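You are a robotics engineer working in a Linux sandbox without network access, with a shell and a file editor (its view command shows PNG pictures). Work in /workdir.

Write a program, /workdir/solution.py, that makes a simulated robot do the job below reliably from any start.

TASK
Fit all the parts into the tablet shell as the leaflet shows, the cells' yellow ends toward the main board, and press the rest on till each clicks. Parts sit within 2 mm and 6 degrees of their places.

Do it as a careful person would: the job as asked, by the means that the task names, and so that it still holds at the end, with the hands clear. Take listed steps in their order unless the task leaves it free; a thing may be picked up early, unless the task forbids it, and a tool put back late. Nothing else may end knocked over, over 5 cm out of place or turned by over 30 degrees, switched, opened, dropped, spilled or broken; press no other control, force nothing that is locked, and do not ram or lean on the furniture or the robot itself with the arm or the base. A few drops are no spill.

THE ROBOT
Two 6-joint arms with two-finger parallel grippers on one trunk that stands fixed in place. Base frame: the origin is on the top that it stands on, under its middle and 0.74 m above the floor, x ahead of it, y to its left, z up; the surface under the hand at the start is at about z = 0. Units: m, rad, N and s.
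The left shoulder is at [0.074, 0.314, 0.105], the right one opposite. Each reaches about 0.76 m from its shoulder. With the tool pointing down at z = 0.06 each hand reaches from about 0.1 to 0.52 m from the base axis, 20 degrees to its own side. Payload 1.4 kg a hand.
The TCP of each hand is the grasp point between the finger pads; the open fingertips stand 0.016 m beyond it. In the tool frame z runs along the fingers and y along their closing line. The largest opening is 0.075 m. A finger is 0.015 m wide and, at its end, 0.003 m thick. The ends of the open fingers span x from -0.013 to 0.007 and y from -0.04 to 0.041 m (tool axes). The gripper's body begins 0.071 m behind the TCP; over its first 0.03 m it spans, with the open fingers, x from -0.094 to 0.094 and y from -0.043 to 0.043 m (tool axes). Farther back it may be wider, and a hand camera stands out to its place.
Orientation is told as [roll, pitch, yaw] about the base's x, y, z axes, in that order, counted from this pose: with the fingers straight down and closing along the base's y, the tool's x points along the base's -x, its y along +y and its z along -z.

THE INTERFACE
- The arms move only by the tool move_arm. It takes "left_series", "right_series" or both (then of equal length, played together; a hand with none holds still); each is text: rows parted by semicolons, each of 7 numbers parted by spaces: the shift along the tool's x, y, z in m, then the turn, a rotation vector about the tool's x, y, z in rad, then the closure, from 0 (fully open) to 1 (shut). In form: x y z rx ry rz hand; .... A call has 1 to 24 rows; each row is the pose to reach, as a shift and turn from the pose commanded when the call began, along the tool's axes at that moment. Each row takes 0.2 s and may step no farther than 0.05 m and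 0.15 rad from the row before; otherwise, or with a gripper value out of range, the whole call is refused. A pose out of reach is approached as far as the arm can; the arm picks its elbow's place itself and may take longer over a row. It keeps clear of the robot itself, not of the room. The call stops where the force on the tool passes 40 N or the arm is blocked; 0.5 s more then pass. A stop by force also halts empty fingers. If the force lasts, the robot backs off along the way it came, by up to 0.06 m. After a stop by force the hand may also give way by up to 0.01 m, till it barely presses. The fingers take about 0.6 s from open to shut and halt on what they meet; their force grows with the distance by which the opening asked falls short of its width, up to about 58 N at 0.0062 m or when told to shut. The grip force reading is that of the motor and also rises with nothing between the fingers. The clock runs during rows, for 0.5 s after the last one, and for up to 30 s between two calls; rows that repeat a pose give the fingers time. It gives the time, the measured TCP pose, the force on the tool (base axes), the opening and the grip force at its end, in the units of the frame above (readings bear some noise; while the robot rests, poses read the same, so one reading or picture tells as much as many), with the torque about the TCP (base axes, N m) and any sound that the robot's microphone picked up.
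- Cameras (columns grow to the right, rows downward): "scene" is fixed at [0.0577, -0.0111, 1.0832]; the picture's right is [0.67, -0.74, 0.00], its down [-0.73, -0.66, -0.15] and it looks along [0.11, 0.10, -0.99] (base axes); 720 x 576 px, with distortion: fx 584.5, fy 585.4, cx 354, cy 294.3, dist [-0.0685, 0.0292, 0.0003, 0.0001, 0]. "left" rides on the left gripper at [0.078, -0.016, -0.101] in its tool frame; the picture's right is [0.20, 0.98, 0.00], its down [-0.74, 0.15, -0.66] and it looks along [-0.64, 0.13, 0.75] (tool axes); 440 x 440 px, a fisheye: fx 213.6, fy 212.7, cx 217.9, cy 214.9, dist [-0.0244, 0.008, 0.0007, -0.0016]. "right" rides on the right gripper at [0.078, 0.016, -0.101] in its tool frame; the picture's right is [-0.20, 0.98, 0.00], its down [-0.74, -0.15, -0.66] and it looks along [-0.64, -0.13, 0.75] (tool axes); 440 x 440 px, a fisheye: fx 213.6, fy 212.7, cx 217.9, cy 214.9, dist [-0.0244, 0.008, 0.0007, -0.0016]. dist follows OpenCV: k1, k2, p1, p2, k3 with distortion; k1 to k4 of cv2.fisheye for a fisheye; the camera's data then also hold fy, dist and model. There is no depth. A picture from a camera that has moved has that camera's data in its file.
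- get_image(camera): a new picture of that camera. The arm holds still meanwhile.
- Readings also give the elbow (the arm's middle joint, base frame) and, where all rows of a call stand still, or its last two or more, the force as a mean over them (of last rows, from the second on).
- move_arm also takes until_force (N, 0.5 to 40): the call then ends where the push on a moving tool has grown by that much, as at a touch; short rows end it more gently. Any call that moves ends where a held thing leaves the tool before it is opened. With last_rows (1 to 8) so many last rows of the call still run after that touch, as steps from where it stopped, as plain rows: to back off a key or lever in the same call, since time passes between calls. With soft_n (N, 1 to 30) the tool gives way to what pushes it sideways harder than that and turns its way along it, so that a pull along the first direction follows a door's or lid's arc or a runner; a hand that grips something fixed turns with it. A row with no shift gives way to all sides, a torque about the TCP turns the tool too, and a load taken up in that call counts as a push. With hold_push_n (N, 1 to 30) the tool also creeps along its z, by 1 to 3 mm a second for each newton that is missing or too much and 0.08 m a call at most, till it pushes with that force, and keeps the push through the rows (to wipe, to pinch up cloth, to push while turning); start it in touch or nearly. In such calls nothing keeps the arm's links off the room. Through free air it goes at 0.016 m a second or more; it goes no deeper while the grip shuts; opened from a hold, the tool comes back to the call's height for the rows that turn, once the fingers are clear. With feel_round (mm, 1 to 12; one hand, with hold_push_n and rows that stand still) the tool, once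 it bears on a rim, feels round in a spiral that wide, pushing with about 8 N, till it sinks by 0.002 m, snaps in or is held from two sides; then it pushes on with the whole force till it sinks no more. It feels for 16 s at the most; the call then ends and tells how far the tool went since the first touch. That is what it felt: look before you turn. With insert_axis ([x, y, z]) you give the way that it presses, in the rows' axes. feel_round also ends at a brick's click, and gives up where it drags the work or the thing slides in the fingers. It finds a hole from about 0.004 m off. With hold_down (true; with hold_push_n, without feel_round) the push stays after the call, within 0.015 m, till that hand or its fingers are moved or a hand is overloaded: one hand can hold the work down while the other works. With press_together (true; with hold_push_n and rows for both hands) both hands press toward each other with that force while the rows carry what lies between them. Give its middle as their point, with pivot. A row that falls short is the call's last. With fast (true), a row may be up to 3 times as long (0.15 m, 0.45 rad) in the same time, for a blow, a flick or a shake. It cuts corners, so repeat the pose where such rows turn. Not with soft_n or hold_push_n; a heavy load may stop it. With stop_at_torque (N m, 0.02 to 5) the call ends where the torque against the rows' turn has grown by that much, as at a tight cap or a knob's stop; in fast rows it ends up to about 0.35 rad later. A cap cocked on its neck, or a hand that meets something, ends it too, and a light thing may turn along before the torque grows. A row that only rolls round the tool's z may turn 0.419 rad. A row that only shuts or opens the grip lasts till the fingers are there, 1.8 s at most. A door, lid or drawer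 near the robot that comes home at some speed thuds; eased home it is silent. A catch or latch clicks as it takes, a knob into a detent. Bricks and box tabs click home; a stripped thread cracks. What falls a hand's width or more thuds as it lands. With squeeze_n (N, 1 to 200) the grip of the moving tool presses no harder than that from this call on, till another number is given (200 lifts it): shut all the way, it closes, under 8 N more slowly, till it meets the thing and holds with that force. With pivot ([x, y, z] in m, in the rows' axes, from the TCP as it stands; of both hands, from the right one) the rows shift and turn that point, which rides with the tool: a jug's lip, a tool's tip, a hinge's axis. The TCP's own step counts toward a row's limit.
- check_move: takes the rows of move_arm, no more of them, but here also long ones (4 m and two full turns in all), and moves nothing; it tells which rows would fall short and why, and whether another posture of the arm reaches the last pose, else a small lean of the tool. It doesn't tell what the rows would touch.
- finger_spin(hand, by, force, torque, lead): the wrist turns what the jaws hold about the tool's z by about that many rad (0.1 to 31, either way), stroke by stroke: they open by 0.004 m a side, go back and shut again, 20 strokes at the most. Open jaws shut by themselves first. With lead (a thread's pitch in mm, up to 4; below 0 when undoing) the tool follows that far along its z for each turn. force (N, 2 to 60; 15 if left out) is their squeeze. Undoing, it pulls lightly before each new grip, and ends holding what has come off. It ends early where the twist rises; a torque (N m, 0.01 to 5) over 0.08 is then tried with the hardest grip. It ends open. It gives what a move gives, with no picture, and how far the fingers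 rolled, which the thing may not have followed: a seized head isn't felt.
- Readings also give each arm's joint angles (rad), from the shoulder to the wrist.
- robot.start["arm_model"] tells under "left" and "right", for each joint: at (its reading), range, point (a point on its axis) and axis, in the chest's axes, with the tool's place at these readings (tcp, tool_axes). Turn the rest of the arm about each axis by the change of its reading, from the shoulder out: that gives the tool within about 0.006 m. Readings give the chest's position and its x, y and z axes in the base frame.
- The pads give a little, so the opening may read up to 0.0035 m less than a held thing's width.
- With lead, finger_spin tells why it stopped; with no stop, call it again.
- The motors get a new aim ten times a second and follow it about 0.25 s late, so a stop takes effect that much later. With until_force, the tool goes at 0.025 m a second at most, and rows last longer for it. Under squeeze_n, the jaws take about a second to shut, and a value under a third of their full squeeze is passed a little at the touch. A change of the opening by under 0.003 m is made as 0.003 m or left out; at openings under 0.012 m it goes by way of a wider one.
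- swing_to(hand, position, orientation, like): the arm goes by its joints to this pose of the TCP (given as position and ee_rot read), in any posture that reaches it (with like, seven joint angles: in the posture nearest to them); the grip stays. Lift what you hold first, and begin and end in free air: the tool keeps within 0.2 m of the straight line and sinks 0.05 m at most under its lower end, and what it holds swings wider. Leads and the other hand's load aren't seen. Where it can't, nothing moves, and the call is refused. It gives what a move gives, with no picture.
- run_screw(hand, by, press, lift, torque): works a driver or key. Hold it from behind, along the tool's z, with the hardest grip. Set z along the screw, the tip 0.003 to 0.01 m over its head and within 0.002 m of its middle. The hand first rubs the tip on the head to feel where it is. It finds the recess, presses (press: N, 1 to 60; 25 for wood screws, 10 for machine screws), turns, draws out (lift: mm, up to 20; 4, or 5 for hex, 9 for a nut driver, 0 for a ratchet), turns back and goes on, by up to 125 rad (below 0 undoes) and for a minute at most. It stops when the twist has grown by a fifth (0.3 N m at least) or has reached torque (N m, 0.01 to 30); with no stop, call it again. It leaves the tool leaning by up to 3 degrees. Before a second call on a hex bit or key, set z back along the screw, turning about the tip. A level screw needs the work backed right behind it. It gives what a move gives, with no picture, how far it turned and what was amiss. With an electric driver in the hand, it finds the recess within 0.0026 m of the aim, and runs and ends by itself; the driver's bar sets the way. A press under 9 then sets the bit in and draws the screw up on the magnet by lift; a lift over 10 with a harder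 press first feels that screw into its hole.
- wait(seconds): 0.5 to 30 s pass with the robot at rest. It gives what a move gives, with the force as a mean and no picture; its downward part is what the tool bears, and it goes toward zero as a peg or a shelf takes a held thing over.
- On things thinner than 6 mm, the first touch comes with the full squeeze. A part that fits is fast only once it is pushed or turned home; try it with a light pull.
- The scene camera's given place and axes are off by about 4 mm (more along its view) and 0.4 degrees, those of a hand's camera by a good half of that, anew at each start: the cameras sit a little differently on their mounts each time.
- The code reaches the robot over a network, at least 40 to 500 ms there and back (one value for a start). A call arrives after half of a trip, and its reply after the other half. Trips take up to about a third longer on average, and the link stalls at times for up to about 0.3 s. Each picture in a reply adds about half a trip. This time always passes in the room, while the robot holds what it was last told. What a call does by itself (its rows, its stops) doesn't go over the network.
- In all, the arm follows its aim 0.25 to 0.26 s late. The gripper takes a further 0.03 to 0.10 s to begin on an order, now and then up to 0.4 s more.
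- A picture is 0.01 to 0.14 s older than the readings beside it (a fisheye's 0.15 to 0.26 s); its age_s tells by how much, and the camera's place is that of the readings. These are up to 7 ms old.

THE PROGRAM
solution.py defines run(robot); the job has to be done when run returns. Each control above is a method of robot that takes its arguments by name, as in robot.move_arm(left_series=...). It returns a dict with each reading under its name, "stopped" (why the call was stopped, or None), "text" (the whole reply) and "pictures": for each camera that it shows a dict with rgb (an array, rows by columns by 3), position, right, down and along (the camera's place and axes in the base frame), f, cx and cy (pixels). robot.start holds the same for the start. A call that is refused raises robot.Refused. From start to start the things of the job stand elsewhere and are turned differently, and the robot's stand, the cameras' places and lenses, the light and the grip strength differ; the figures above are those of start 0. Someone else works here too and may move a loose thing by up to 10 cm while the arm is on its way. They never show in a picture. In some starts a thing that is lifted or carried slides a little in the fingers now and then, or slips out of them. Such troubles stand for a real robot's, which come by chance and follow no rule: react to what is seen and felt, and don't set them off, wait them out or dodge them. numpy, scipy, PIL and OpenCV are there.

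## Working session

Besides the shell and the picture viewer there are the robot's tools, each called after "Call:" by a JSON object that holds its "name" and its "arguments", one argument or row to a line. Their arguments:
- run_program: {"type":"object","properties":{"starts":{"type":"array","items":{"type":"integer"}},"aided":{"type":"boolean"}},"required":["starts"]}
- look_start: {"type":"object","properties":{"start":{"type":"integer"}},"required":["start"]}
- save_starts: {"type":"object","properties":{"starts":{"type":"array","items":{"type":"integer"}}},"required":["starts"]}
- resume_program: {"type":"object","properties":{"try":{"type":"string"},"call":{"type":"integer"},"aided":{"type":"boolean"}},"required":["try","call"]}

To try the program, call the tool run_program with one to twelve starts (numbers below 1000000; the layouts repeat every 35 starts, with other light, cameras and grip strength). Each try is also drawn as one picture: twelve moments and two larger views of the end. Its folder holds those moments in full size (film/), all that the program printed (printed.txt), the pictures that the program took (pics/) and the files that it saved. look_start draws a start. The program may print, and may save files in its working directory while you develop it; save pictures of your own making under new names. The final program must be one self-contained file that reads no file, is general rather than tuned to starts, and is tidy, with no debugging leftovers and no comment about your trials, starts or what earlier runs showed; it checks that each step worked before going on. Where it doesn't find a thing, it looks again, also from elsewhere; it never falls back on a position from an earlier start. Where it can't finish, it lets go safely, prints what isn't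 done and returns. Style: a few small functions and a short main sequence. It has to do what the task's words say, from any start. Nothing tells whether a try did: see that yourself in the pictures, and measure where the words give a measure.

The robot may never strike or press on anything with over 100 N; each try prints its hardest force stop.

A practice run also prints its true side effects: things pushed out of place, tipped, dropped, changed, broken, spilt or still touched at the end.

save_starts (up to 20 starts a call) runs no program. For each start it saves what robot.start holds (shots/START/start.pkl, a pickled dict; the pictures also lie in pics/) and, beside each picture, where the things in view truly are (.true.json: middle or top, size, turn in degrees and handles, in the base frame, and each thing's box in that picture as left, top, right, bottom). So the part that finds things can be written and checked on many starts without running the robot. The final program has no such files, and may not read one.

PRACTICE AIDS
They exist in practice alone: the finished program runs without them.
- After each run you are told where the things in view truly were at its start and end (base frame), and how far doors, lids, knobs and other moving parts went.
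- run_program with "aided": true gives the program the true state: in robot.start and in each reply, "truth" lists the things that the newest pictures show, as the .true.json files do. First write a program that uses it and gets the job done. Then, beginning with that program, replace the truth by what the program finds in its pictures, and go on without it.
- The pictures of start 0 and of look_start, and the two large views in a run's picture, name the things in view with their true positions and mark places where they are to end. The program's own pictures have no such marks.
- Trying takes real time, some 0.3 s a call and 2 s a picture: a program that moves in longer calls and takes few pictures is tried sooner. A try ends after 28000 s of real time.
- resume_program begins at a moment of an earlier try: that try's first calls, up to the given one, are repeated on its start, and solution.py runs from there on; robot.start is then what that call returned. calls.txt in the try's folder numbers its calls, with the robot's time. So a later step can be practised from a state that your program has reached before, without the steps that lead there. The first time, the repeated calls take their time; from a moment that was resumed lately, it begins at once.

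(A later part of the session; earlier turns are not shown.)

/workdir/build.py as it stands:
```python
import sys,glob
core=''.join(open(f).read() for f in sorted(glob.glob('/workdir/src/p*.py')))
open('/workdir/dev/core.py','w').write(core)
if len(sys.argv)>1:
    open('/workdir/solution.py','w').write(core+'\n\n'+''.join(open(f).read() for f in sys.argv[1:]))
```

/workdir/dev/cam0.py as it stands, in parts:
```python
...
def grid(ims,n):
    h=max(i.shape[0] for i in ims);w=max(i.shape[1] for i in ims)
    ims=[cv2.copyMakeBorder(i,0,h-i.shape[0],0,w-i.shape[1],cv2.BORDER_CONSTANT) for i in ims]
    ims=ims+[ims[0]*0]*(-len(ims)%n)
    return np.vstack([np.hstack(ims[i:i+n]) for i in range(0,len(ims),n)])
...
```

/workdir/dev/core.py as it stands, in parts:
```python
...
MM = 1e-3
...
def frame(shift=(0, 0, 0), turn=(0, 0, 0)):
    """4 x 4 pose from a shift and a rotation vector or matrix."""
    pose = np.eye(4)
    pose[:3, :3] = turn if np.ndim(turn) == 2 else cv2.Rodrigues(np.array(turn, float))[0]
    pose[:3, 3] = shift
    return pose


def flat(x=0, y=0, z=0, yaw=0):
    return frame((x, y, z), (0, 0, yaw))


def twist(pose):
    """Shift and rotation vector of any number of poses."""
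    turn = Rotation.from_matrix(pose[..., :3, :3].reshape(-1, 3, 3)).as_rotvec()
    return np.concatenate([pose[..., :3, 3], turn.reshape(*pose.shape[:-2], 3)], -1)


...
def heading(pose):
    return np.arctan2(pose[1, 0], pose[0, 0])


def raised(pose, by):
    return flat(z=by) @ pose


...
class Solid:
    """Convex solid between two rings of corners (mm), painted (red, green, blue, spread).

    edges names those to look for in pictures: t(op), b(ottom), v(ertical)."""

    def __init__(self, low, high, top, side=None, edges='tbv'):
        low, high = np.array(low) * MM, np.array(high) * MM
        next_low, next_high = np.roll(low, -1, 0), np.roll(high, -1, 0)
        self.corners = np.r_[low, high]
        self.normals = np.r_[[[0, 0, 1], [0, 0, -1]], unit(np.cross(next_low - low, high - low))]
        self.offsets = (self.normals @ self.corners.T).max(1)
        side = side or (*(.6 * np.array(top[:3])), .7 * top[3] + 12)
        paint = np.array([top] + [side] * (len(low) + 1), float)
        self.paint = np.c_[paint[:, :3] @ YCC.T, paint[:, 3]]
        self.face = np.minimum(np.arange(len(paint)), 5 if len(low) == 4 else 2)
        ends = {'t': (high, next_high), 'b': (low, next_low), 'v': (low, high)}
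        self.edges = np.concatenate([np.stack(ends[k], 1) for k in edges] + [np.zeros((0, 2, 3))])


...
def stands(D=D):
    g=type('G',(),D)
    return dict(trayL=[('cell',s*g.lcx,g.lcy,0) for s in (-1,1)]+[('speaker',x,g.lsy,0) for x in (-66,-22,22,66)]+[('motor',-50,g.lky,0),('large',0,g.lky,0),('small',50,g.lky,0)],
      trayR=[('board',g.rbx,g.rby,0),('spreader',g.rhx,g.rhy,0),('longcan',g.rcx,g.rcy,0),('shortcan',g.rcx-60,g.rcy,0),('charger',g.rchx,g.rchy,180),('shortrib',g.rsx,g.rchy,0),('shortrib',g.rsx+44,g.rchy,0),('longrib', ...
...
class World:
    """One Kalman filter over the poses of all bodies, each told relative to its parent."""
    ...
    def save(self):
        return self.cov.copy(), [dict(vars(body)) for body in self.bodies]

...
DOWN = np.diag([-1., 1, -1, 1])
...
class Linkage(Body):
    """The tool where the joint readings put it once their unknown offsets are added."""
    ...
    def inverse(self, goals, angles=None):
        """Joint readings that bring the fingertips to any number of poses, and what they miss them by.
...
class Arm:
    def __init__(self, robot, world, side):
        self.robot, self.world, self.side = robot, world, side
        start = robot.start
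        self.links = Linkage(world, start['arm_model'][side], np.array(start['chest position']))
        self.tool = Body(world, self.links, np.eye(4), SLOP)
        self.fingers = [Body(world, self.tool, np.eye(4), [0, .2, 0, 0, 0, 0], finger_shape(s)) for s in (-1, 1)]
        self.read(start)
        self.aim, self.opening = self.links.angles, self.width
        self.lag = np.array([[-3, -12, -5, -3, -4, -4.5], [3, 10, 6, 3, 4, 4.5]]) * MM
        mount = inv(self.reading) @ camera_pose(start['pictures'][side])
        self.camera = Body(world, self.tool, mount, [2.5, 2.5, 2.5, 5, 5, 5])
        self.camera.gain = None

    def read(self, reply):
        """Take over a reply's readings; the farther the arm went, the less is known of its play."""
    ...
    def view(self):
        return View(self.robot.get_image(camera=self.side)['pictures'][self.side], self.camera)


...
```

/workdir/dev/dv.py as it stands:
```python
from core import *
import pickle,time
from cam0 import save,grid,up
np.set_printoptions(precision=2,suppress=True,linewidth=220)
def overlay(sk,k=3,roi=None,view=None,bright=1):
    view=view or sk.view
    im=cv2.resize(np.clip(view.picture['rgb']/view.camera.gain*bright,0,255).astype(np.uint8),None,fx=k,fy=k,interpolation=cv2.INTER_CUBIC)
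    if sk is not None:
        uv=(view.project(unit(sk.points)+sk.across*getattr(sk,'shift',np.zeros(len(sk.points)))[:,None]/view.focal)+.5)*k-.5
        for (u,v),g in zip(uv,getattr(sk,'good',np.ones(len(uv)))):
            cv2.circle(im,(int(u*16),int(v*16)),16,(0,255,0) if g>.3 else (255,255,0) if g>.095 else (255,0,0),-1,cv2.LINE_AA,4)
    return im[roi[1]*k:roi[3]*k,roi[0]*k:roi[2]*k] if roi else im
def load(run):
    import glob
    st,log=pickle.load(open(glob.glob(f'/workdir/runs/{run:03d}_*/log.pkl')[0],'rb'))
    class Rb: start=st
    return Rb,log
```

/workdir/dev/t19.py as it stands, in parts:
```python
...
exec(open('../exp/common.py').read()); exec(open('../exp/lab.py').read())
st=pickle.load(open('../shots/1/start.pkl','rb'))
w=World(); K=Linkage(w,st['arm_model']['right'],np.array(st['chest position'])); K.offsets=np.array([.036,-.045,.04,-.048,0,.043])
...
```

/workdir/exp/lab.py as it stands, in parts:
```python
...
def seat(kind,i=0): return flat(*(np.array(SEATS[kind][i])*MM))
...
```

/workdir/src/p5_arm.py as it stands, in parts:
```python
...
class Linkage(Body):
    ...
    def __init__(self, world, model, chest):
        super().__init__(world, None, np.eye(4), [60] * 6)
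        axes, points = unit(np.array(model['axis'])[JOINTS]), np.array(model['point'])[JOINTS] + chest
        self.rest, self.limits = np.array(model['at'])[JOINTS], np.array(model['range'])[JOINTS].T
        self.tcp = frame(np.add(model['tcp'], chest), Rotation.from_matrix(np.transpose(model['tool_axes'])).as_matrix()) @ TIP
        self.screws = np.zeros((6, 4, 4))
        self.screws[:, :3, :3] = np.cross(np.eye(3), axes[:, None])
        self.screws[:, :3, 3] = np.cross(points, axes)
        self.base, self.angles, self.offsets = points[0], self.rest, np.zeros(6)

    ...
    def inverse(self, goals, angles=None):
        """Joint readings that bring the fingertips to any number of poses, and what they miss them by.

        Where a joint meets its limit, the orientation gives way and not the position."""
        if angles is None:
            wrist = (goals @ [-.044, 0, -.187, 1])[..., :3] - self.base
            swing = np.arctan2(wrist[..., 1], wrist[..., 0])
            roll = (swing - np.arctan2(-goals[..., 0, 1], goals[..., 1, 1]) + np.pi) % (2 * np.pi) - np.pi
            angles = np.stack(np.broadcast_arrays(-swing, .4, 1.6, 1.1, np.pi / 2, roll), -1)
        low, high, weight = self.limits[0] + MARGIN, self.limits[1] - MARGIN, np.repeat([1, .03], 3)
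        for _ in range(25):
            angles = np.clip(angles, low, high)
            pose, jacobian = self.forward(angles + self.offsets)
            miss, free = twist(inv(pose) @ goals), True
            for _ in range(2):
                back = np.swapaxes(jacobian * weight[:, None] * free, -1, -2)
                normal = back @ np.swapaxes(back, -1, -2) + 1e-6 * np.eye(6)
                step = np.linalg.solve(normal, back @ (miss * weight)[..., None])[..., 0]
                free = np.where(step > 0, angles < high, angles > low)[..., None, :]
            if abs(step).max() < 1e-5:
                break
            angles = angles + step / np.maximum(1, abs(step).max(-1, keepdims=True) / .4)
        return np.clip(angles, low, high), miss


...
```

Call:
{"name": "run_program", "arguments": {
  "starts": [35,37,41,46,54,58],
  "aided": true
}}

```text
start 35: the program ran to its end; ended at 62 s after 29 calls; force stops 0; side effects: none; picture: runs/012_start35/film.png
truly, at the start (base frame, m): battery cell middle [0.433, 0.047, 0.002], turned 119.0 degrees; battery cell middle [0.334, 0.469, 0.009], turned -56.0 degrees; main board middle [0.17, -0.243, 0.006], turned 61.0 degrees; short ribbon middle [0.231, -0.194, 0.013], turned -108.0 degrees; short ribbon middle [0.217, -0.236, 0.013], turned -108.0 degrees; speaker box middle [0.255, 0.44, 0.015], turned -96.0 degrees; speaker box middle [0.251, 0.396, 0.015], turned -96.0 degrees; speaker box middle [0.246, 0.352, 0.015], turned -96.0 degrees; speaker box middle [0.242, 0.308, 0.015], turned -96.0 degrees; large camera middle [0.179, 0.381, 0.015], turned -96.0 degrees; small camera middle [0.174, 0.331, 0.015], turned -96.0 degrees; vibration motor middle [0.184, 0.431, 0.014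], turned -96.0 degrees; charging board middle [0.251, -0.131, 0.014], turned 72.0 degrees; long ribbon middle [0.345, -0.281, 0.013], turned -108.0 degrees; long shield can middle [0.3, -0.203, 0.013], turned -108.0 degrees; short shield can middle [0.318, -0.146, 0.013], turned -108.0 degrees
truly, at the end (base frame, m): battery cell middle [0.433, 0.047, 0.002], turned 119.0 degrees; main board middle [0.17, -0.243, 0.006], turned 61.0 degrees; short ribbon middle [0.231, -0.194, 0.013], turned -108.0 degrees; short ribbon middle [0.217, -0.236, 0.013], turned -108.0 degrees; speaker box middle [0.255, 0.44, 0.015], turned -96.0 degrees; speaker box middle [0.251, 0.396, 0.015], turned -96.0 degrees; speaker box middle [0.246, 0.352, 0.015], turned -96.0 degrees; speaker box middle [0.242, 0.308, 0.015], turned -96.0 degrees; large camera middle [0.179, 0.381, 0.015], turned -96.0 degrees; small camera middle [0.174, 0.331, 0.015], turned -96.0 degrees; vibration motor middle [0.184, 0.431, 0.014], turned -96.0 degrees; charging board middle [0.251, -0.131, 0.014], turned 72.0 degrees; long ribbon middle [0.345, -0.281, 0.013], turned -108.0 degrees; long shield can middle [0.3, -0.203, 0.013], turned -108.0 degrees; short shield can middle [0.318, -0.146, 0.013], turned -108.0 degrees; copper heat spreader middle [0.357, -0.19, 0.013], turned -108.0 degrees

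start 37: the program ran to its end; ended at 56 s after 29 calls; force stops 0; side effects: none; picture: runs/012_start37/film.png
truly, at the start (base frame, m): battery cell middle [0.534, 0.239, 0.002], turned -27.0 degrees; battery cell middle [0.167, -0.095, 0.002], turned 63.0 degrees; main board middle [0.166, -0.223, 0.002], turned -139.0 degrees; short ribbon middle [0.221, -0.433, 0.013], turned -87.0 degrees; short ribbon middle [0.223, -0.477, 0.013], turned -87.0 degrees; speaker box middle [0.256, 0.247, 0.015], turned -101.0 degrees; speaker box middle [0.248, 0.204, 0.015], turned -101.0 degrees; speaker box middle [0.239, 0.161, 0.015], turned -101.0 degrees; speaker box middle [0.231, 0.118, 0.015], turned -101.0 degrees; large camera middle [0.175, 0.196, 0.015], turned -101.0 degrees; small camera middle [0.165, 0.147, 0.015], turned -101.0 degrees; charging board middle [0.218, -0.367, 0.014], turned 93.0 degrees; long ribbon middle [0.358, -0.475, 0.013], turned -87.0 degrees; long shield can middle [0.288, -0.417, 0.013], turned -87.0 degrees; short shield can middle [0.285, -0.357, 0.013], turned -87.0 degrees; copper heat spreader middle [0.337, -0.385, 0.013], turned -87.0 degrees
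truly, at the end (base frame, m): battery cell middle [0.534, 0.239, 0.002], turned -27.0 degrees; battery cell middle [0.167, -0.095, 0.002], turned 63.0 degrees; main board middle [0.166, -0.223, 0.002], turned -139.0 degrees; short ribbon middle [0.221, -0.433, 0.013], turned -87.0 degrees; short ribbon middle [0.223, -0.477, 0.013], turned -87.0 degrees; speaker box middle [0.256, 0.247, 0.015], turned -101.0 degrees; speaker box middle [0.248, 0.204, 0.015], turned -101.0 degrees; speaker box middle [0.239, 0.161, 0.015], turned -101.0 degrees; speaker box middle [0.231, 0.118, 0.015], turned -101.0 degrees; large camera middle [0.175, 0.196, 0.015], turned -101.0 degrees; small camera middle [0.165, 0.147, 0.015], turned -101.0 degrees; vibration motor middle [0.184, 0.245, 0.014], turned -101.0 degrees; charging board middle [0.218, -0.367, 0.014], turned 93.0 degrees; long ribbon middle [0.358, -0.475, 0.013], turned -87.0 degrees; long shield can middle [0.288, -0.417, 0.013], turned -87.0 degrees; short shield can middle [0.285, -0.357, 0.013], turned -87.0 degrees

start 41: the program ran to its end; ended at 57 s after 29 calls; force stops 0; side effects: none; picture: runs/012_start41/film.png
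truly, at the start (base frame, m): battery cell middle [0.229, -0.008, 0.002], turned 104.0 degrees; battery cell middle [-0.044, -0.344, 0.002], turned -174.0 degrees; main board middle [0.054, -0.45, 0.002], turned 142.0 degrees; short ribbon middle [0.063, -0.713, 0.013], turned -98.0 degrees; short ribbon middle [0.057, -0.757, 0.013], turned -98.0 degrees; speaker box middle [0.22, -0.089, 0.015], turned -90.0 degrees; speaker box middle [0.22, -0.133, 0.015], turned -90.0 degrees; speaker box middle [0.22, -0.177, 0.015], turned -90.0 degrees; speaker box middle [0.22, -0.221, 0.015], turned -90.0 degrees; large camera middle [0.15, -0.155, 0.015], turned -90.0 degrees; small camera middle [0.15, -0.205, 0.015], turned -90.0 degrees; vibration motor middle [0.15, -0.105, 0.014], turned -90.0 degrees; charging board middle [0.072, -0.647, 0.014], turned 82.0 degrees; long ribbon middle [0.191, -0.778, 0.013], turned -98.0 degrees; long shield can middle [0.132, -0.709, 0.013], turned -98.0 degrees; short shield can middle [0.14, -0.65, 0.013], turned -98.0 degrees
truly, at the end (base frame, m): battery cell middle [0.229, -0.008, 0.002], turned 104.0 degrees; battery cell middle [-0.044, -0.344, 0.002], turned -174.0 degrees; main board middle [0.054, -0.45, 0.002], turned 142.0 degrees; short ribbon middle [0.063, -0.713, 0.013], turned -98.0 degrees; short ribbon middle [0.057, -0.757, 0.013], turned -98.0 degrees; speaker box middle [0.22, -0.089, 0.015], turned -90.0 degrees; speaker box middle [0.22, -0.133, 0.015], turned -90.0 degrees; speaker box middle [0.22, -0.177, 0.015], turned -90.0 degrees; speaker box middle [0.22, -0.221, 0.015], turned -90.0 degrees; large camera middle [0.15, -0.155, 0.015], turned -90.0 degrees; small camera middle [0.15, -0.205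, 0.015], turned -90.0 degrees; vibration motor middle [0.15, -0.105, 0.014], turned -90.0 degrees; charging board middle [0.072, -0.647, 0.014], turned 82.0 degrees; long ribbon middle [0.191, -0.778, 0.013], turned -98.0 degrees; long shield can middle [0.132, -0.709, 0.013], turned -98.0 degrees; short shield can middle [0.14, -0.65, 0.013], turned -98.0 degrees

start 46: the program ran to its end; ended at 61 s after 29 calls; force stops 0; side effects: none; picture: runs/012_start46/film.png
truly, at the start (base frame, m): battery cell middle [0.418, 0.173, 0.002], turned -93.0 degrees; battery cell middle [0.367, 0.075, 0.009], turned 71.0 degrees; main board middle [0.141, -0.447, 0.009], turned 47.0 degrees; short ribbon middle [0.176, -0.482, 0.013], turned -93.0 degrees; short ribbon middle [0.173, -0.526, 0.013], turned -93.0 degrees; speaker box middle [0.23, 0.144, 0.015], turned -101.0 degrees; speaker box middle [0.221, 0.101, 0.015], turned -101.0 degrees; speaker box middle [0.212, 0.058, 0.015], turned -101.0 degrees; speaker box middle [0.203, 0.015, 0.015], turned -101.0 degrees; large camera middle [0.148, 0.093, 0.015], turned -101.0 degrees; small camera middle [0.138, 0.044, 0.015], turned -101.0 degrees; vibration motor middle [0.158, 0.142, 0.014], turned -101.0 degrees; charging board middle [0.179, -0.416, 0.015], turned 87.0 degrees; long ribbon middle [0.308, -0.538, 0.013], turned -93.0 degrees; long shield can middle [0.244, -0.474, 0.013], turned -93.0 degrees; short shield can middle [0.248, -0.414, 0.013], turned -93.0 degrees
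truly, at the end (base frame, m): battery cell middle [0.418, 0.173, 0.002], turned -93.0 degrees; battery cell middle [0.367, 0.075, 0.009], turned 71.0 degrees; main board middle [0.141, -0.447, 0.009], turned 47.0 degrees; short ribbon middle [0.176, -0.482, 0.013], turned -93.0 degrees; short ribbon middle [0.173, -0.526, 0.013], turned -93.0 degrees; speaker box middle [0.23, 0.144, 0.015], turned -101.0 degrees; speaker box middle [0.221, 0.101, 0.015], turned -101.0 degrees; speaker box middle [0.212, 0.058, 0.015], turned -101.0 degrees; speaker box middle [0.203, 0.015, 0.015], turned -101.0 degrees; large camera middle [0.148, 0.093, 0.015], turned -101.0 degrees; small camera middle [0.138, 0.044, 0.015], turned -101.0 degrees; vibration motor middle [0.158, 0.142, 0.014], turned -101.0 degrees; charging board middle [0.179, -0.416, 0.015], turned 87.0 degrees; long ribbon middle [0.308, -0.538, 0.013], turned -93.0 degrees; long shield can middle [0.244, -0.474, 0.013], turned -93.0 degrees; short shield can middle [0.248, -0.414, 0.013], turned -93.0 degrees

start 54: the program ran to its end; ended at 53 s after 29 calls; force stops 0; side effects: none; picture: runs/012_start54/film.png
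truly, at the start (base frame, m): battery cell middle [0.471, -0.074, 0.002], turned 162.0 degrees; battery cell middle [0.125, -0.099, 0.006], turned -179.0 degrees; main board middle [0.106, -0.46, 0.002], turned -72.0 degrees; short ribbon middle [0.255, -0.687, 0.013], turned -114.0 degrees; short ribbon middle [0.237, -0.727, 0.013], turned -114.0 degrees; speaker box middle [0.206, -0.082, 0.015], turned -56.0 degrees; speaker box middle [0.231, -0.119, 0.015], turned -56.0 degrees; speaker box middle [0.256, -0.155, 0.015], turned -56.0 degrees; speaker box middle [0.281, -0.191, 0.015], turned -56.0 degrees; vibration motor middle [0.159, -0.136, 0.014], turned -55.0 degrees; charging board middle [0.282, -0.627, 0.014], turned 66.0 degrees; long ribbon middle [0.358, -0.786, 0.013], turned -114.0 degrees; long shield can middle [0.322, -0.703, 0.013], turned -114.0 degrees; short shield can middle [0.347, -0.648, 0.013], turned -114.0 degrees; copper heat spreader middle [0.38, -0.696, 0.013], turned -114.0 degrees; green plug middle [0.417, 0.266, 0.004], turned -90.0 degrees
truly, at the end (base frame, m): battery cell middle [0.471, -0.074, 0.002], turned 162.0 degrees; battery cell middle [0.125, -0.099, 0.006], turned -179.0 degrees; main board middle [0.106, -0.46, 0.002], turned -72.0 degrees; short ribbon middle [0.255, -0.687, 0.013], turned -114.0 degrees; short ribbon middle [0.237, -0.727, 0.013], turned -114.0 degrees; speaker box middle [0.206, -0.082, 0.015], turned -56.0 degrees; speaker box middle [0.231, -0.119, 0.015], turned -56.0 degrees; speaker box middle [0.256, -0.155, 0.015], turned -56.0 degrees; speaker box middle [0.281, -0.191, 0.015], turned -56.0 degrees; large camera middle [0.186, -0.176, 0.015], turned -56.0 degrees; small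 camera middle [0.214, -0.218, 0.015], turned -56.0 degrees; vibration motor middle [0.159, -0.136, 0.014], turned -55.0 degrees; charging board middle [0.282, -0.627, 0.014], turned 66.0 degrees; long ribbon middle [0.358, -0.786, 0.013], turned -114.0 degrees; long shield can middle [0.322, -0.703, 0.013], turned -114.0 degrees; short shield can middle [0.347, -0.648, 0.013], turned -114.0 degrees

start 58: the program ran to its end; ended at 56 s after 29 calls; force stops 0; side effects: none; picture: runs/012_start58/film.png
truly, at the start (base frame, m): battery cell middle [0.427, 0.201, 0.006], turned -137.0 degrees; battery cell middle [0.442, 0.065, 0.002], turned 81.0 degrees; main board middle [0.163, -0.128, 0.007], turned 83.0 degrees; short ribbon middle [0.195, -0.18, 0.013], turned -88.0 degrees; short ribbon middle [0.196, -0.224, 0.013], turned -88.0 degrees; speaker box middle [0.312, 0.451, 0.015], turned -81.0 degrees; speaker box middle [0.319, 0.408, 0.015], turned -81.0 degrees; speaker box middle [0.326, 0.364, 0.015], turned -81.0 degrees; speaker box middle [0.333, 0.321, 0.015], turned -81.0 degrees; large camera middle [0.254, 0.375, 0.015], turned -81.0 degrees; small camera middle [0.262, 0.326, 0.015], turned -81.0 degrees; vibration motor middle [0.246, 0.424, 0.014], turned -81.0 degrees; charging board middle [0.192, -0.115, 0.014], turned 92.0 degrees; long ribbon middle [0.331, -0.224, 0.013], turned -88.0 degrees; long shield can middle [0.262, -0.165, 0.013], turned -88.0 degrees; short shield can middle [0.26, -0.105, 0.013], turned -88.0 degrees
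truly, at the end (base frame, m): battery cell middle [0.427, 0.201, 0.006], turned -137.0 degrees; battery cell middle [0.442, 0.065, 0.002], turned 81.0 degrees; main board middle [0.163, -0.128, 0.007], turned 83.0 degrees; short ribbon middle [0.195, -0.18, 0.013], turned -88.0 degrees; short ribbon middle [0.196, -0.224, 0.013], turned -88.0 degrees; speaker box middle [0.326, 0.364, 0.015], turned -81.0 degrees; speaker box middle [0.333, 0.321, 0.015], turned -81.0 degrees; large camera middle [0.254, 0.375, 0.015], turned -81.0 degrees; small camera middle [0.262, 0.326, 0.015], turned -81.0 degrees; charging board middle [0.192, -0.115, 0.014], turned 92.0 degrees; long ribbon middle [0.331, -0.224, 0.013], turned -88.0 degrees; long shield can middle [0.262, -0.165, 0.013], turned -88.0 degrees; short shield can middle [0.26, -0.105, 0.013], turned -88.0 degrees; copper heat spreader middle [0.311, -0.134, 0.013], turned -88.0 degrees; parts board middle [0.338, 0.388, 0.006], turned -81.0 degrees; parts board middle [0.274, -0.16, 0.006], turned -88.0 degrees
```

```bash
cd /workdir; ls -l --time-style=full-iso runs/01[2-9]*/log.pkl runs/01[2-9]*/solution.py | cut -c24-
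```

```text
t 9586222 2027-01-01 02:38:15.367715444 +0000 runs/012_start35/log.pkl
t   37965 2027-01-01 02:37:32.532607946 +0000 runs/012_start35/solution.py
t 9586136 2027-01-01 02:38:21.367715664 +0000 runs/012_start37/log.pkl
t   37965 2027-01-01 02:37:42.426765956 +0000 runs/012_start37/solution.py
t 9585935 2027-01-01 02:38:22.819715717 +0000 runs/012_start41/log.pkl
t   37965 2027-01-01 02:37:43.221190449 +0000 runs/012_start41/solution.py
t 9586789 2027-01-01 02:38:14.003715395 +0000 runs/012_start46/log.pkl
t   37965 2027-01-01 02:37:32.156420768 +0000 runs/012_start46/solution.py
t 9587105 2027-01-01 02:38:10.943715283 +0000 runs/012_start54/log.pkl
t   37965 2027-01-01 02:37:32.151713865 +0000 runs/012_start54/solution.py
t 9586135 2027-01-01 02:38:12.291715332 +0000 runs/012_start58/log.pkl
t   37965 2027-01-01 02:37:32.337605598 +0000 runs/012_start58/solution.py
```

```bash
cd /workdir/dev
python3 - <<'E'
import re
s=open('dv.py').read()
s=s.replace("def load(run):","def load(run,start='*'):").replace("{run:03d}_*/","{run:03d}_start{start}/")
open('dv.py','w').write(s)
from dv import *
ims=[]
for n in (41,58):
    R,log=load(12,n); P=[list(l[2]['pictures'].values())[0]['rgb'] for l in log if l[0]=='get_image']
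    ims+=[cv2.resize(P[0],(330,264),interpolation=cv2.INTER_AREA)]+[cv2.resize(P[i][:352],(330,264),interpolation=cv2.INTER_AREA) for i in (3,4,6,7,8,9,10)]
save('a',grid(ims,4))
E
```

```text
(no output)
```

View /workdir/v/a.png

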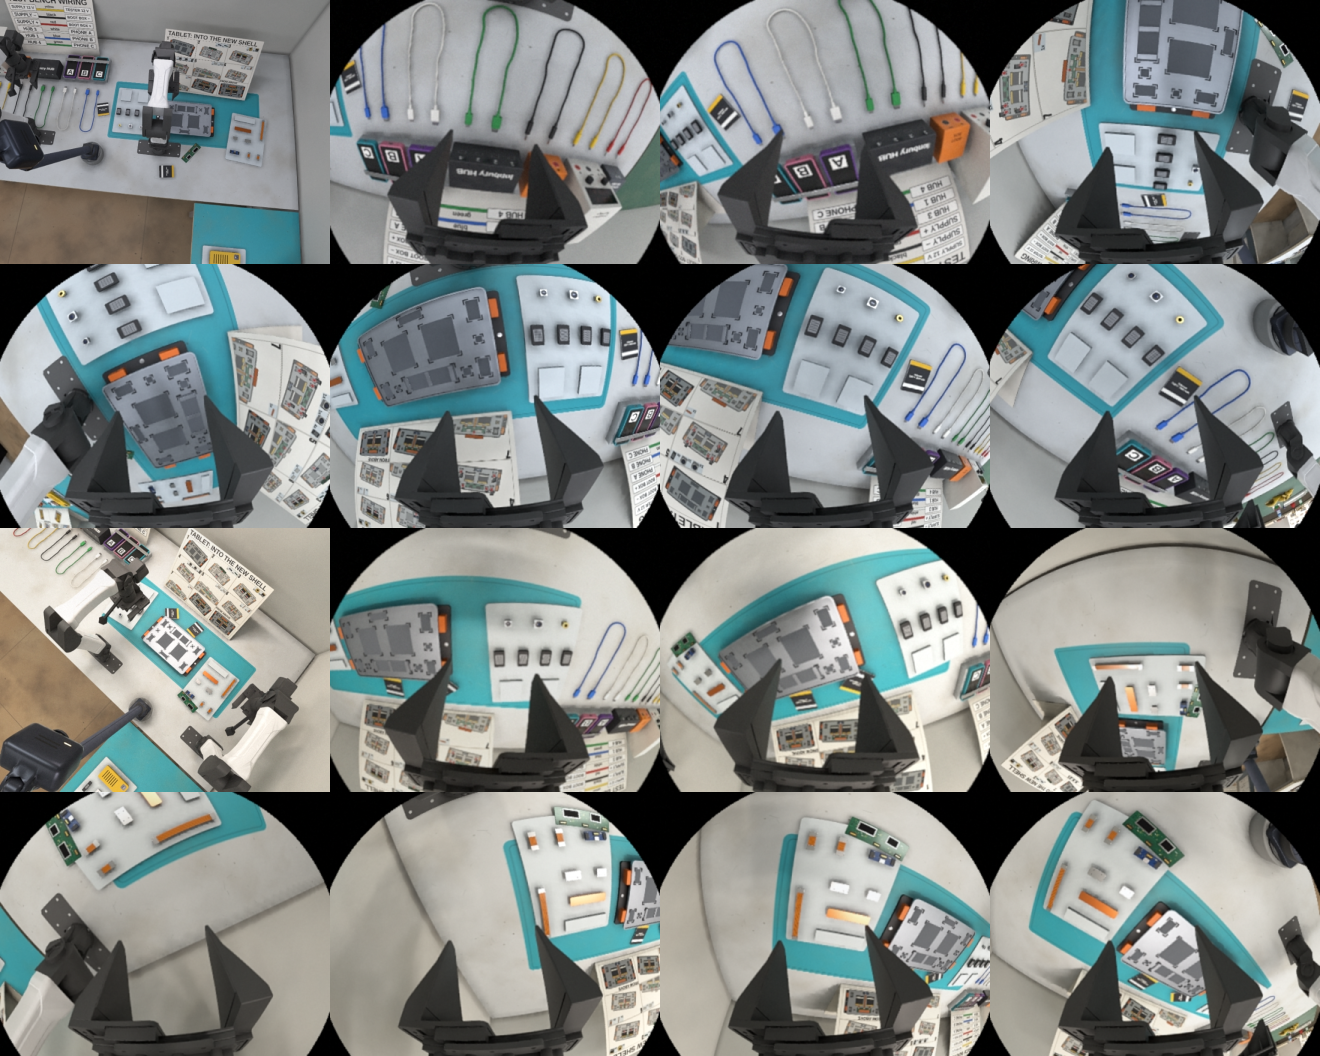

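```bash
cd /workdir/dev; cat > layouts.py <<'E'
from dv import *
import json,glob
exec(open('/workdir/exp/lab.py').read().split('class Lab')[0])
NAMES={'battery cell':'cell','main board':'board','short ribbon':'shortrib','speaker box':'speaker','large camera':'large','small camera':'small','vibration motor':'motor','charging board':'charger','long ribbon':'longrib','long shield can':'longcan','short shield can':'shortcan','copper heat spreader':'spreader'}
def truth(n):
    T={}
    for f in glob.glob(f'/workdir/shots/{n}/pics/*.true.json'):
        J=json.load(open(f)); J=J if isinstance(J,list) else J.get('things',J)
        for t in J:
            if t['name'] in NAMES: T[(NAMES[t['name']],tuple(t['middle']))]=t
    return T
if __name__=='__main__': print(list(truth(0).values())[:2])
E
python3 layouts.py; head -c 600 ../shots/0/pics/000_scene.true.json
```

```text
{"time_s": 0.0, "things": [{"name": "battery cell", "centre": [0.433, 0.047, 0.002], "size": [0.055, 0.066, 0.005], "yaw": 119.0, "tilt": 0, "foot_top_z": [0.0, 0.005], "box": [449, 190, 482, 229]}, {"name": "battery cell", "centre": [0.334, 0.469, 0.009], "size": [0.055, 0.066, 0.005], "yaw": -56.0, "tilt": 9, "foot_top_z": [0.0, 0.018], "box": [253, 91, 286, 124]}, {"name": "main board", "centre": [0.17, -0.243, 0.006], "size": [0.104, 0.032, 0.003], "yaw": 61.0, "tilt": 10, "foot_top_z": [0.0, 0.012], "box": [475, 386, 512, 446]}, {"name": "short ribbon", "centre": [0.231, -0.194, 0.013], "Traceback (most recent call last):
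  File "/workdir/dev/layouts.py", line 12, in <module>
    if __name__=='__main__': print(list(truth(0).values())[:2])
                                        ~~~~~^^^
  File "/workdir/dev/layouts.py", line 10, in truth
    if t['name'] in NAMES: T[(NAMES[t['name']],tuple(t['middle']))]=t
                                                     ~^^^^^^^^^^
KeyError: 'middle'
```

```bash
cd /workdir/dev; cat > layouts.py <<'E'
from dv import *
import json,glob
exec(open('/workdir/exp/lab.py').read().split('class Lab')[0])
NAMES={'battery cell':'cell','main board':'board','short ribbon':'shortrib','speaker box':'speaker','large camera':'large','small camera':'small','vibration motor':'motor','charging board':'charger','long ribbon':'longrib','long shield can':'longcan','short shield can':'shortcan','copper heat spreader':'spreader'}
def truth(n):
    T={}
    for f in glob.glob(f'/workdir/shots/{n%35}/pics/*.true.json'):
        for t in json.load(open(f))['things']:
            if t['name'] in NAMES: T[(NAMES[t['name']],tuple(t['centre']))]=t
    return T
def layout(n):
    n%=35; T=truth(n); F=pickle.load(open('/workdir/dev/found.pkl','rb'))[n]
    sh=F['shell'][0][1]; y={2:-.16,23:.09,28:-.01,29:-.11,30:.09}
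    L=dict(shell=flat(*((.312,y[n]) if n in y else sh[:2,3]),0,-np.pi/2))
    for name,keys in (('trayL',('large','small','motor')),('trayR',('longcan','shortcan','spreader','longrib'))):
        for k,x,y,a in stands()[name]:
            t=[t for (kk,_),t in T.items() if kk==k and k in keys and t['tilt']==0]
            if t: L[name]=flat(*t[0]['centre'][:2],0,np.radians(t[0]['yaw']))@flat(-x*MM,-y*MM); break
    L['loose']=[(k,flat(*t['centre'][:2],t['centre'][2]-.002,np.radians(t['yaw'])),t['tilt']) for (k,_),t in T.items() if k in('cell','board')]
    return L
E
cat > t23.py <<'E'
from layouts import *
st=pickle.load(open('../shots/1/start.pkl','rb')); w=World()
K=[Linkage(w,st['arm_model'][s],np.array(st['chest position'])) for s in('left','right')]
Q=dict(board=(0,2),charger=(0,2),longcan=(0,1,2,3),shortcan=(0,1,2,3),spreader=(0,2),longrib=(1,3),shortrib=(1,3))
tilts=[0,.1,-.1,.2,-.2,.3,-.3,.4,-.4,.5,-.5]
for n in range(35):
    L=layout(n); src=[(k,T) for k,T,_ in L['loose']]
    for name in('trayL','trayR'):
        if name in L: src+=[(k,L[name]@flat(x*MM,y*MM,.012,np.radians(a))) for k,x,y,a in stands()[name] if k not in('cell','board')]
    out=[];cnt={}
    for k,T in src:
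        i=cnt[k]=cnt.get(k,-1)+1
        G=np.array([flat(yaw=q*np.pi/2)@frame(turn=(0,t,0))@DOWN for t in tilts for q in Q.get(k,range(4))]); tt=np.repeat(np.abs(tilts),len(G)//len(tilts))
        S=L['shell']@seat(k,i); ok=[]
        for a in K:
            m=a.inverse(np.array([T@G,raised(T,.015)@G,S@G,raised(S,.015)@G]))[1]
            g=(norm(m[...,:3],axis=-1)<.001)&(norm(m[...,3:],axis=-1)<.01); ok.append([g[:2].all(0),g[2:].all(0)])
        ok=np.array(ok); d=np.where(ok.all(1),tt,9).min(); p=np.where(ok[:,0],tt,9).min(); s=np.where(ok[:,1],tt,9).min()
        if d>0: out.append(f'{k} {d:.1f}'.replace('9.0','X')+(f'(p{p:.1f} s{s:.1f})' if max(p,s)<d else '=' if s==d else 'p'))
    print(n,L['shell'][:2,3],len(src),' '.join(out).replace('0.','.'))
E
python3 t23.py
```

```text
0 [0.32 0.09] 17 cell X(p.0 s.0) board X(p.0 s.0) spreader .2(p.0 s.0) longcan .3(p.0 s.0) shortcan .2(p.0 s.0) charger X(p.0 s.0) shortrib .3(p.0 s.0) longrib .1(p.0 s.0)
1 [ 0.31 -0.01] 17 speaker .2(p.0 s.0) small .1(p.0 s.0)
2 [ 0.31 -0.16] 10 cell .1(p.0 s.0)
3 [0.3  0.09] 17 cell .4(p.0 s.0) spreader .2(p.0 s.0) longcan .3(p.0 s.0) shortcan .1(p.0 s.0) charger X(p.0 s.0) shortrib .3(p.0 s.0)
4 [ 0.3  -0.01] 17 board .1(p.0 s.0) speaker .2(p.0 s.0) small .1(p.0 s.0)
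5 [ 0.31 -0.41] 17 spreader .1p longcan .1p shortrib .2(p.0 s.0) longrib Xp
6 [ 0.21 -0.41] 17 cell .4p charger .2(p.0 s.0) longrib .2(p.0 s.0)
7 [ 0.31 -0.11] 17 cell .2(p.0 s.0) speaker .3(p.0 s.0) speaker .1(p.0 s.0)
8 [ 0.32 -0.21] 17 cell .3(p.0 s.0)
9 [ 0.31 -0.06] 17 speaker .2(p.0 s.0) speaker .3(p.0 s.0) small .3(p.0 s.0)
10 [0.31 0.09] 17 board X(p.0 s.0) spreader .2(p.0 s.0) longcan .3(p.0 s.0) charger X(p.0 s.0) shortrib .2(p.0 s.0)
11 [ 0.3  -0.21] 17 cell .3(p.0 s.0)
12 [0.31 0.09] 17 board X(p.0 s.0) spreader .2(p.0 s.0) longcan .3(p.0 s.0) charger X(p.0 s.0) shortrib .3(p.0 s.0)
13 [ 0.31 -0.2 ] 17 
14 [ 0.26 -0.36] 17 
15 [ 0.31 -0.21] 17 cell X(p.0 s.0)
16 [ 0.31 -0.2 ] 17 cell .4(p.0 s.0) cell X(p.0 s.0)
17 [ 0.26 -0.35] 17 
18 [ 0.32 -0.32] 17 
19 [ 0.32 -0.41] 17 longcan .1p shortrib .1p longrib .5p
20 [ 0.31 -0.41] 17 board .4p longrib .1p
21 [ 0.3  -0.11] 17 cell X(p.0 s.0) board .1(p.0 s.0) speaker .3(p.0 s.0) speaker .1(p.0 s.0)
22 [0.32 0.09] 17 board .2(p.0 s.0) spreader .2(p.0 s.0) longcan .3(p.0 s.0) shortcan .1(p.0 s.0) charger X(p.0 s.0) shortrib .3(p.0 s.0)
23 [0.31 0.09] 17 cell X(p.0 s.0) board X(p.0 s.0) spreader .2(p.0 s.0) longcan .2(p.0 s.0) charger X(p.0 s.0) shortrib .2(p.0 s.0)
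24 [0.31 0.09] 16 board X(p.0 s.0) spreader .2(p.0 s.0) longcan .2(p.0 s.0) charger X(p.0 s.0) shortrib .2(p.0 s.0)
25 [ 0.31 -0.21] 17 cell .3(p.0 s.0)
26 [ 0.32 -0.41] 17 longrib .2p
27 [ 0.32 -0.06] 17 cell .1(p.0 s.0) board .4(p.0 s.0) speaker .2(p.0 s.0) speaker .2(p.0 s.0) small .1(p.0 s.0)
28 [ 0.31 -0.01] 17 cell .1(p.0 s.0) speaker .2(p.0 s.0) small .2(p.0 s.0)
29 [ 0.31 -0.11] 17 cell X(p.0 s.0) cell .2(p.0 s.0) speaker .2(p.0 s.0) speaker .1(p.0 s.0)
30 [0.31 0.09] 17 cell .3(p.0 s.0) spreader .2(p.0 s.0) longcan .2(p.0 s.0) charger X(p.0 s.0) shortrib .2(p.0 s.0)
31 [ 0.32 -0.05] 17 speaker .2(p.0 s.0) speaker .2(p.0 s.0) small .1(p.0 s.0)
32 [ 0.31 -0.41] 17 board Xp spreader .1p longrib .5p
33 [ 0.31 -0.01] 17 cell X(p.0 s.0) speaker .2(p.0 s.0) small .1(p.0 s.0)
34 [0.32 0.1 ] 17 board X(p.0 s.0) spreader .3(p.0 s.0) longcan .3(p.0 s.0) shortcan .1(p.0 s.0) charger X(p.0 s.0) shortrib .4(p.0 s.0) longrib .1(p.0 s.0)
```

```bash
cd /workdir/dev; cat > t24.py <<'E'
from layouts import *
st=pickle.load(open('../shots/1/start.pkl','rb')); w=World()
K=Linkage(w,st['arm_model']['right'],np.array(st['chest position']))
L=layout(32); T=[T for k,T,_ in L['loose'] if k=='board'][0]; print(T[:3,3],heading(T))
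print(K.inverse(np.array([T@DOWN,T@flat(yaw=np.pi)@DOWN])))
for n in (5,19,32,26):
    L=layout(n); k,x,y,a=stands()['trayR'][-1]; T=L['trayR']@flat(x*MM,y*MM,.012)
    for off in (0,-.02,-.04):
        best=[]
        for roll in (0,.1,.2,.3):
            for t in (0,.1,.2,.3,.4,.5):
                G=flat(0,off,-.003,np.pi/2)@frame(turn=(-roll,-t,0))@DOWN
                m=K.inverse(np.array([T@G,raised(T,.02)@G]))[1]
                if (norm(m[...,:3],axis=-1)<.001).all() and (norm(m[...,3:],axis=-1)<.01).all(): best.append((roll,t)); break
        print(n,off,best)
E
python3 t24.py
```

```text
[ 0.05 -0.6   0.  ] -1.6929693744344996
(array([[ 2.95, -1.47,  2.98,  1.47,  0.1 , -1.81],
       [ 2.95, -1.47,  2.79,  1.47,  0.58,  1.04]]), array([[ 0.03,  0.09,  0.13, -0.35,  1.43,  0.25],
       [-0.04, -0.11,  0.13,  0.63, -1.27,  0.56]]))
5 0 [(0.1, 0.5), (0.2, 0.3), (0.3, 0.2)]
5 -0.02 [(0.1, 0.4), (0.2, 0.3), (0.3, 0.1)]
5 -0.04 [(0, 0.5), (0.1, 0.3), (0.2, 0.2), (0.3, 0.1)]
19 0 [(0, 0.5), (0.1, 0.4), (0.2, 0.4), (0.3, 0.3)]
19 -0.02 [(0, 0.4), (0.1, 0.4), (0.2, 0.3), (0.3, 0.2)]
19 -0.04 [(0, 0.4), (0.1, 0.3), (0.2, 0.2), (0.3, 0.2)]
32 0 [(0, 0.5), (0.1, 0.4), (0.2, 0.2), (0.3, 0.1)]
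32 -0.02 [(0, 0.4), (0.1, 0.3), (0.2, 0.2), (0.3, 0.1)]
32 -0.04 [(0, 0.3), (0.1, 0.2), (0.2, 0.1), (0.3, 0)]
26 0 [(0, 0.2), (0.1, 0), (0.2, 0), (0.3, 0)]
26 -0.02 [(0, 0.1), (0.1, 0), (0.2, 0), (0.3, 0)]
26 -0.04 [(0, 0.1), (0.1, 0), (0.2, 0), (0.3, 0)]
```

```bash
cd /workdir/dev; cat > t24.py <<'E'
from layouts import *
st=pickle.load(open('../shots/1/start.pkl','rb')); w=World()
K=Linkage(w,st['arm_model']['right'],np.array(st['chest position']))
L=layout(32); T=[T for k,T,_ in L['loose'] if k=='board'][0]; print(T[:3,3],heading(T))
f=K.forward
def g(a):
    r=f(a); print(a,r[0][:3,3],twist(inv(r[0])@T@DOWN)); return r
K.forward=g
K.inverse(T@DOWN)
E
python3 t24.py | head -6; python3 -c "
import pickle;s=pickle.load(open('../shots/1/start.pkl','rb'));print(s['arm_model']['right'])"
```

```text
[ 0.05 -0.6   0.  ] -1.6929693744344996
[1.62 0.4  1.6  1.1  1.57 0.07] [0.04 0.04 0.04] [ 0.64 -0.02  0.02 -0.06  0.01 -3.04]
[ 1.67  0.13  2.    0.97  1.57 -0.23] [ 0.04 -0.04  0.03] [ 0.54  0.18  0.01 -0.06  0.01 -2.69]
[ 1.75 -0.2   2.4   0.91  1.56 -0.57] [ 0.05 -0.13  0.01] [ 0.34  0.33 -0.01 -0.05  0.01 -2.26]
[ 1.91 -0.6   2.72  0.99  1.56 -0.84] [ 0.06 -0.2  -0.01] [ 0.14  0.37 -0.02 -0.04  0.01 -1.84]
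[ 2.18 -1.    2.86  1.25  1.56 -0.87] [ 0.07 -0.26 -0.02] [ 0.01  0.34 -0.03 -0.03  0.   -1.55]
{'at': [0.00803, 0.45658, 0.0, 1.25611, 1.44496, 1.56626, 0.00855], 'range': [[-2.58309, 3.01942], [-1.53589, 2.05949], [0.0, 0.0], [0.03491, 3.05433], [-1.53589, 1.53589], [0.03491, 3.10669], [-2.05949, 2.05949]], 'point': [[0.06, -0.3, -0.0409], [0.08, -0.2998, 0.0], [0.08, -0.2998, 0.0], [0.1964, -0.2989, 0.237], [0.4474, -0.2969, 0.2617], [0.4857, -0.2966, 0.1871], [0.4457, -0.2967, 0.1524]], 'axis': [[0.0, 0.0, 1.0], [-0.008, 1.0, 0.0], [0.0, 0.0, 0.0], [-0.008, 1.0, 0.0], [-0.008, 1.0, 0.0], [-0.9998, -0.008, 0.0162], [-0.0162, 0.0045, -0.9999]], 'slides': [False, False, False, False, False, False, False], 'tcp': [0.3995, -0.2961, 0.0222], 'tool_axes': [[-0.9999, 0.0006, 0.0162], [0.0007, 1.0, 0.0045], [-0.0162, 0.0045, -0.9999]]}
```

```bash
cd /workdir; python3 - <<'E'
s=open('src/p5_arm.py').read()
s=s.replace("np.broadcast_arrays(-swing, .4, 1.6, 1.1, np.pi / 2, roll)","np.broadcast_arrays(self.sense * swing, .4, 1.6, 1.1, np.pi / 2, self.sense * roll)")
s=s.replace("        self.base, self.angles, self.offsets = points[0], self.rest, np.zeros(6)","        self.base, self.sense = points[0], np.sign(axes[0, 2])\n        self.angles, self.offsets = self.rest, np.zeros(6)")
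open('src/p5_arm.py','w').write(s)
E
python3 build.py; cd dev; python3 t23.py | awk '{$2="";$4=""; print}' | sed 's/(p.0 s.0)//g'; cat > t24.py <<'E'
from layouts import *
st=pickle.load(open('../shots/1/start.pkl','rb')); w=World()
K=Linkage(w,st['arm_model']['right'],np.array(st['chest position']))
for n in (5,19,32):
    L=layout(n); k,x,y,a=stands()['trayR'][-1]; T=L['trayR']@flat(x*MM,y*MM,.012)
    for off in (0,-.02,-.04):
        best=[]
        for roll in (0,.1,.2,.3):
            for t in (0,.1,.2,.3,.4,.5):
                G=flat(0,off,-.003,np.pi/2)@frame(turn=(-roll,-t,0))@DOWN
                m=K.inverse(np.array([T@G,raised(T,.02)@G]))[1]
                if (norm(m[...,:3],axis=-1)<.001).all() and (norm(m[...,3:],axis=-1)<.01).all(): best.append((roll,t)); break
        print(n,off,best)
E
python3 t24.py
```

```text
0  0.09]  board X spreader .2 longcan .3 shortcan .2 charger X shortrib .3 longrib .1
1  0.31  17 speaker .2 small .1
2  0.31  10 cell .1
3  0.09]  spreader .2 longcan .3 shortcan .1 charger X shortrib .3
4  0.3  17 board .1 speaker .2 small .1
5  0.31  17 spreader .1p longcan .1p shortrib .2 longrib Xp
6  0.21  17 charger .2 longrib .2
7  0.31  17 cell .2 speaker .3 speaker .1
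8  0.32  17 cell .2
9  0.31  17 speaker .2 speaker .3 small .3
10  0.09]  board X spreader .2 longcan .3 charger X shortrib .2
11  0.3  17 cell .3
12  0.09]  spreader .2 longcan .3 charger X shortrib .3
13  0.31  ] 17
14  0.26  17
15  0.31  17 cell X
16  0.31  ] 17 cell X
17  0.26  17
18  0.32  17
19  0.32  17 longcan .1p shortrib .1p longrib .5p
20  0.31  17 board .4p longrib .1p
21  0.3  17 cell .1 board .1 speaker .3 speaker .1
22  0.09]  spreader .2 longcan .3 shortcan .1 charger X shortrib .3
23  0.09]  board X spreader .2 longcan .2 charger X shortrib .2
24  0.09]  board .3 spreader .2 longcan .2 charger X shortrib .2
25  0.31  17 cell .3
26  0.32  17 longrib .2p
27  0.32  17 cell .1 board .4 speaker .2 speaker .2 small .1
28  0.31  17 speaker .2 small .2
29  0.31  17 speaker .2 speaker .1
30  0.09]  spreader .2 longcan .2 charger X shortrib .2
31  0.32  17 speaker .2 speaker .2 small .1
32  0.31  17 spreader .1p longrib .5p
33  0.31  17 speaker .2 small .1
34  0.1  17 board X spreader .3 longcan .3 shortcan .1 charger X shortrib .4 longrib .1
5 0 [(0.1, 0.5), (0.2, 0.3), (0.3, 0.2)]
5 -0.02 [(0.1, 0.4), (0.2, 0.3), (0.3, 0.1)]
5 -0.04 [(0, 0.5), (0.1, 0.3), (0.2, 0.2), (0.3, 0.1)]
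19 0 [(0, 0.5), (0.1, 0.4), (0.2, 0.4), (0.3, 0.3)]
19 -0.02 [(0, 0.4), (0.1, 0.4), (0.2, 0.3), (0.3, 0.2)]
19 -0.04 [(0, 0.4), (0.1, 0.3), (0.2, 0.2), (0.3, 0.2)]
32 0 [(0, 0.5), (0.1, 0.4), (0.2, 0.2), (0.3, 0.1)]
32 -0.02 [(0, 0.4), (0.1, 0.3), (0.2, 0.2), (0.3, 0.1)]
32 -0.04 [(0, 0.3), (0.1, 0.2), (0.2, 0.1), (0.3, 0)]
```

```bash
cd /workdir; ls runs/012_start41/pics | head -12; cat runs/012_start41/pics/004_scene.json 2>/dev/null | head -c 500; echo; head -8 runs/012_start41/calls.txt | cut -c1-150; du -sh runs; df -h /workdir | tail -1; cd dev; python3 - <<'E'
from dv import *
R,log=load(12,41)
p=log[6][2]['pictures']; print(log[6][0],{k:{a:(b if a!='rgb' else 0) for a,b in v.items()} for k,v in p.items()})
print(log[6][2]['text'][:300])
R,log=load(11)
print(log[137][2]['text'],log[137][2]['stopped'])
E
```

```text
000_left.json
000_left.png
000_right.json
000_right.png
000_scene.json
000_scene.png
005_scene.json
005_scene.png
007_left.json
007_left.png
011_left.json
011_left.png

1 0.8 s swing_to
2 2.8 s move_arm
3 3.6 s swing_to
4 4.8 s move_arm
5 5.0 s get_image
6 9.6 s move_arm
7 9.8 s get_image
8 14.6 s move_arm
715M	runs
/dev/vda        252G  2.3G   79G   3% /
get_image {'left': {'position': array([0.26, 0.22, 0.27]), 'right': array([-0.91, -0.41, -0.12]), 'down': array([-0.39,  0.68,  0.62]), 'along': array([-0.17,  0.61, -0.78]), 'f': 213.6, 'cx': 217.9, 'cy': 214.9, 'fy': 212.7, 'dist': array([-0.02,  0.01,  0.  , -0.  ]), 'model': 'fisheye', 'age_s': 0.19, 'rgb': 0}}
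taken
t: 167.0
left_position: [0.2604, 0.3465, 0.1004]
left_ee_rot: [0.002, -0.112, 0.007]
left_contact_force: [0.2, 0.4, 1.0]
left_wrist_torque: [0.0, 0.0, 0.01]
left_grip_width: 0.0749
left_grasp_force: 0.1
left_joint angles: [-0.202, -0.187, 0.0, 2.079, 1.141, 1.552, -0.195]
left_elbow: [0.0311, 0.2939, 0.364]
right_position: [0.3755, 0.0025, 0.07]
right_ee_rot: [-0.007, -0.012, 1.59]
right_contact_force: [-1.5, -0.3, -1.2]
right_wrist_torque: [-0.03, 0.0, 0.04]
right_grip_width: 0.0
right_grasp_force: 31.2
right_joint angles: [0.833, 0.824, 0.0, 0.881, 1.422, 1.567, -0.757]
right_elbow: [0.204, -0.1419, 0.284]
right joints allow a turn about the tool's z of: [2.967, -1.222]
chest position: [0.0, -0.0, 0.1049]
chest axes: [[1.0, 0.0, 0.0], [0.0, 1.0, 0.0], [0.0, 0.0, 1.0]]
stopped in row 10 (right hand): the held thing left the tool; the commanded pose is now the measured one stopped in row 10 (right hand): the held thing left the tool; the commanded pose is now the measured one
```

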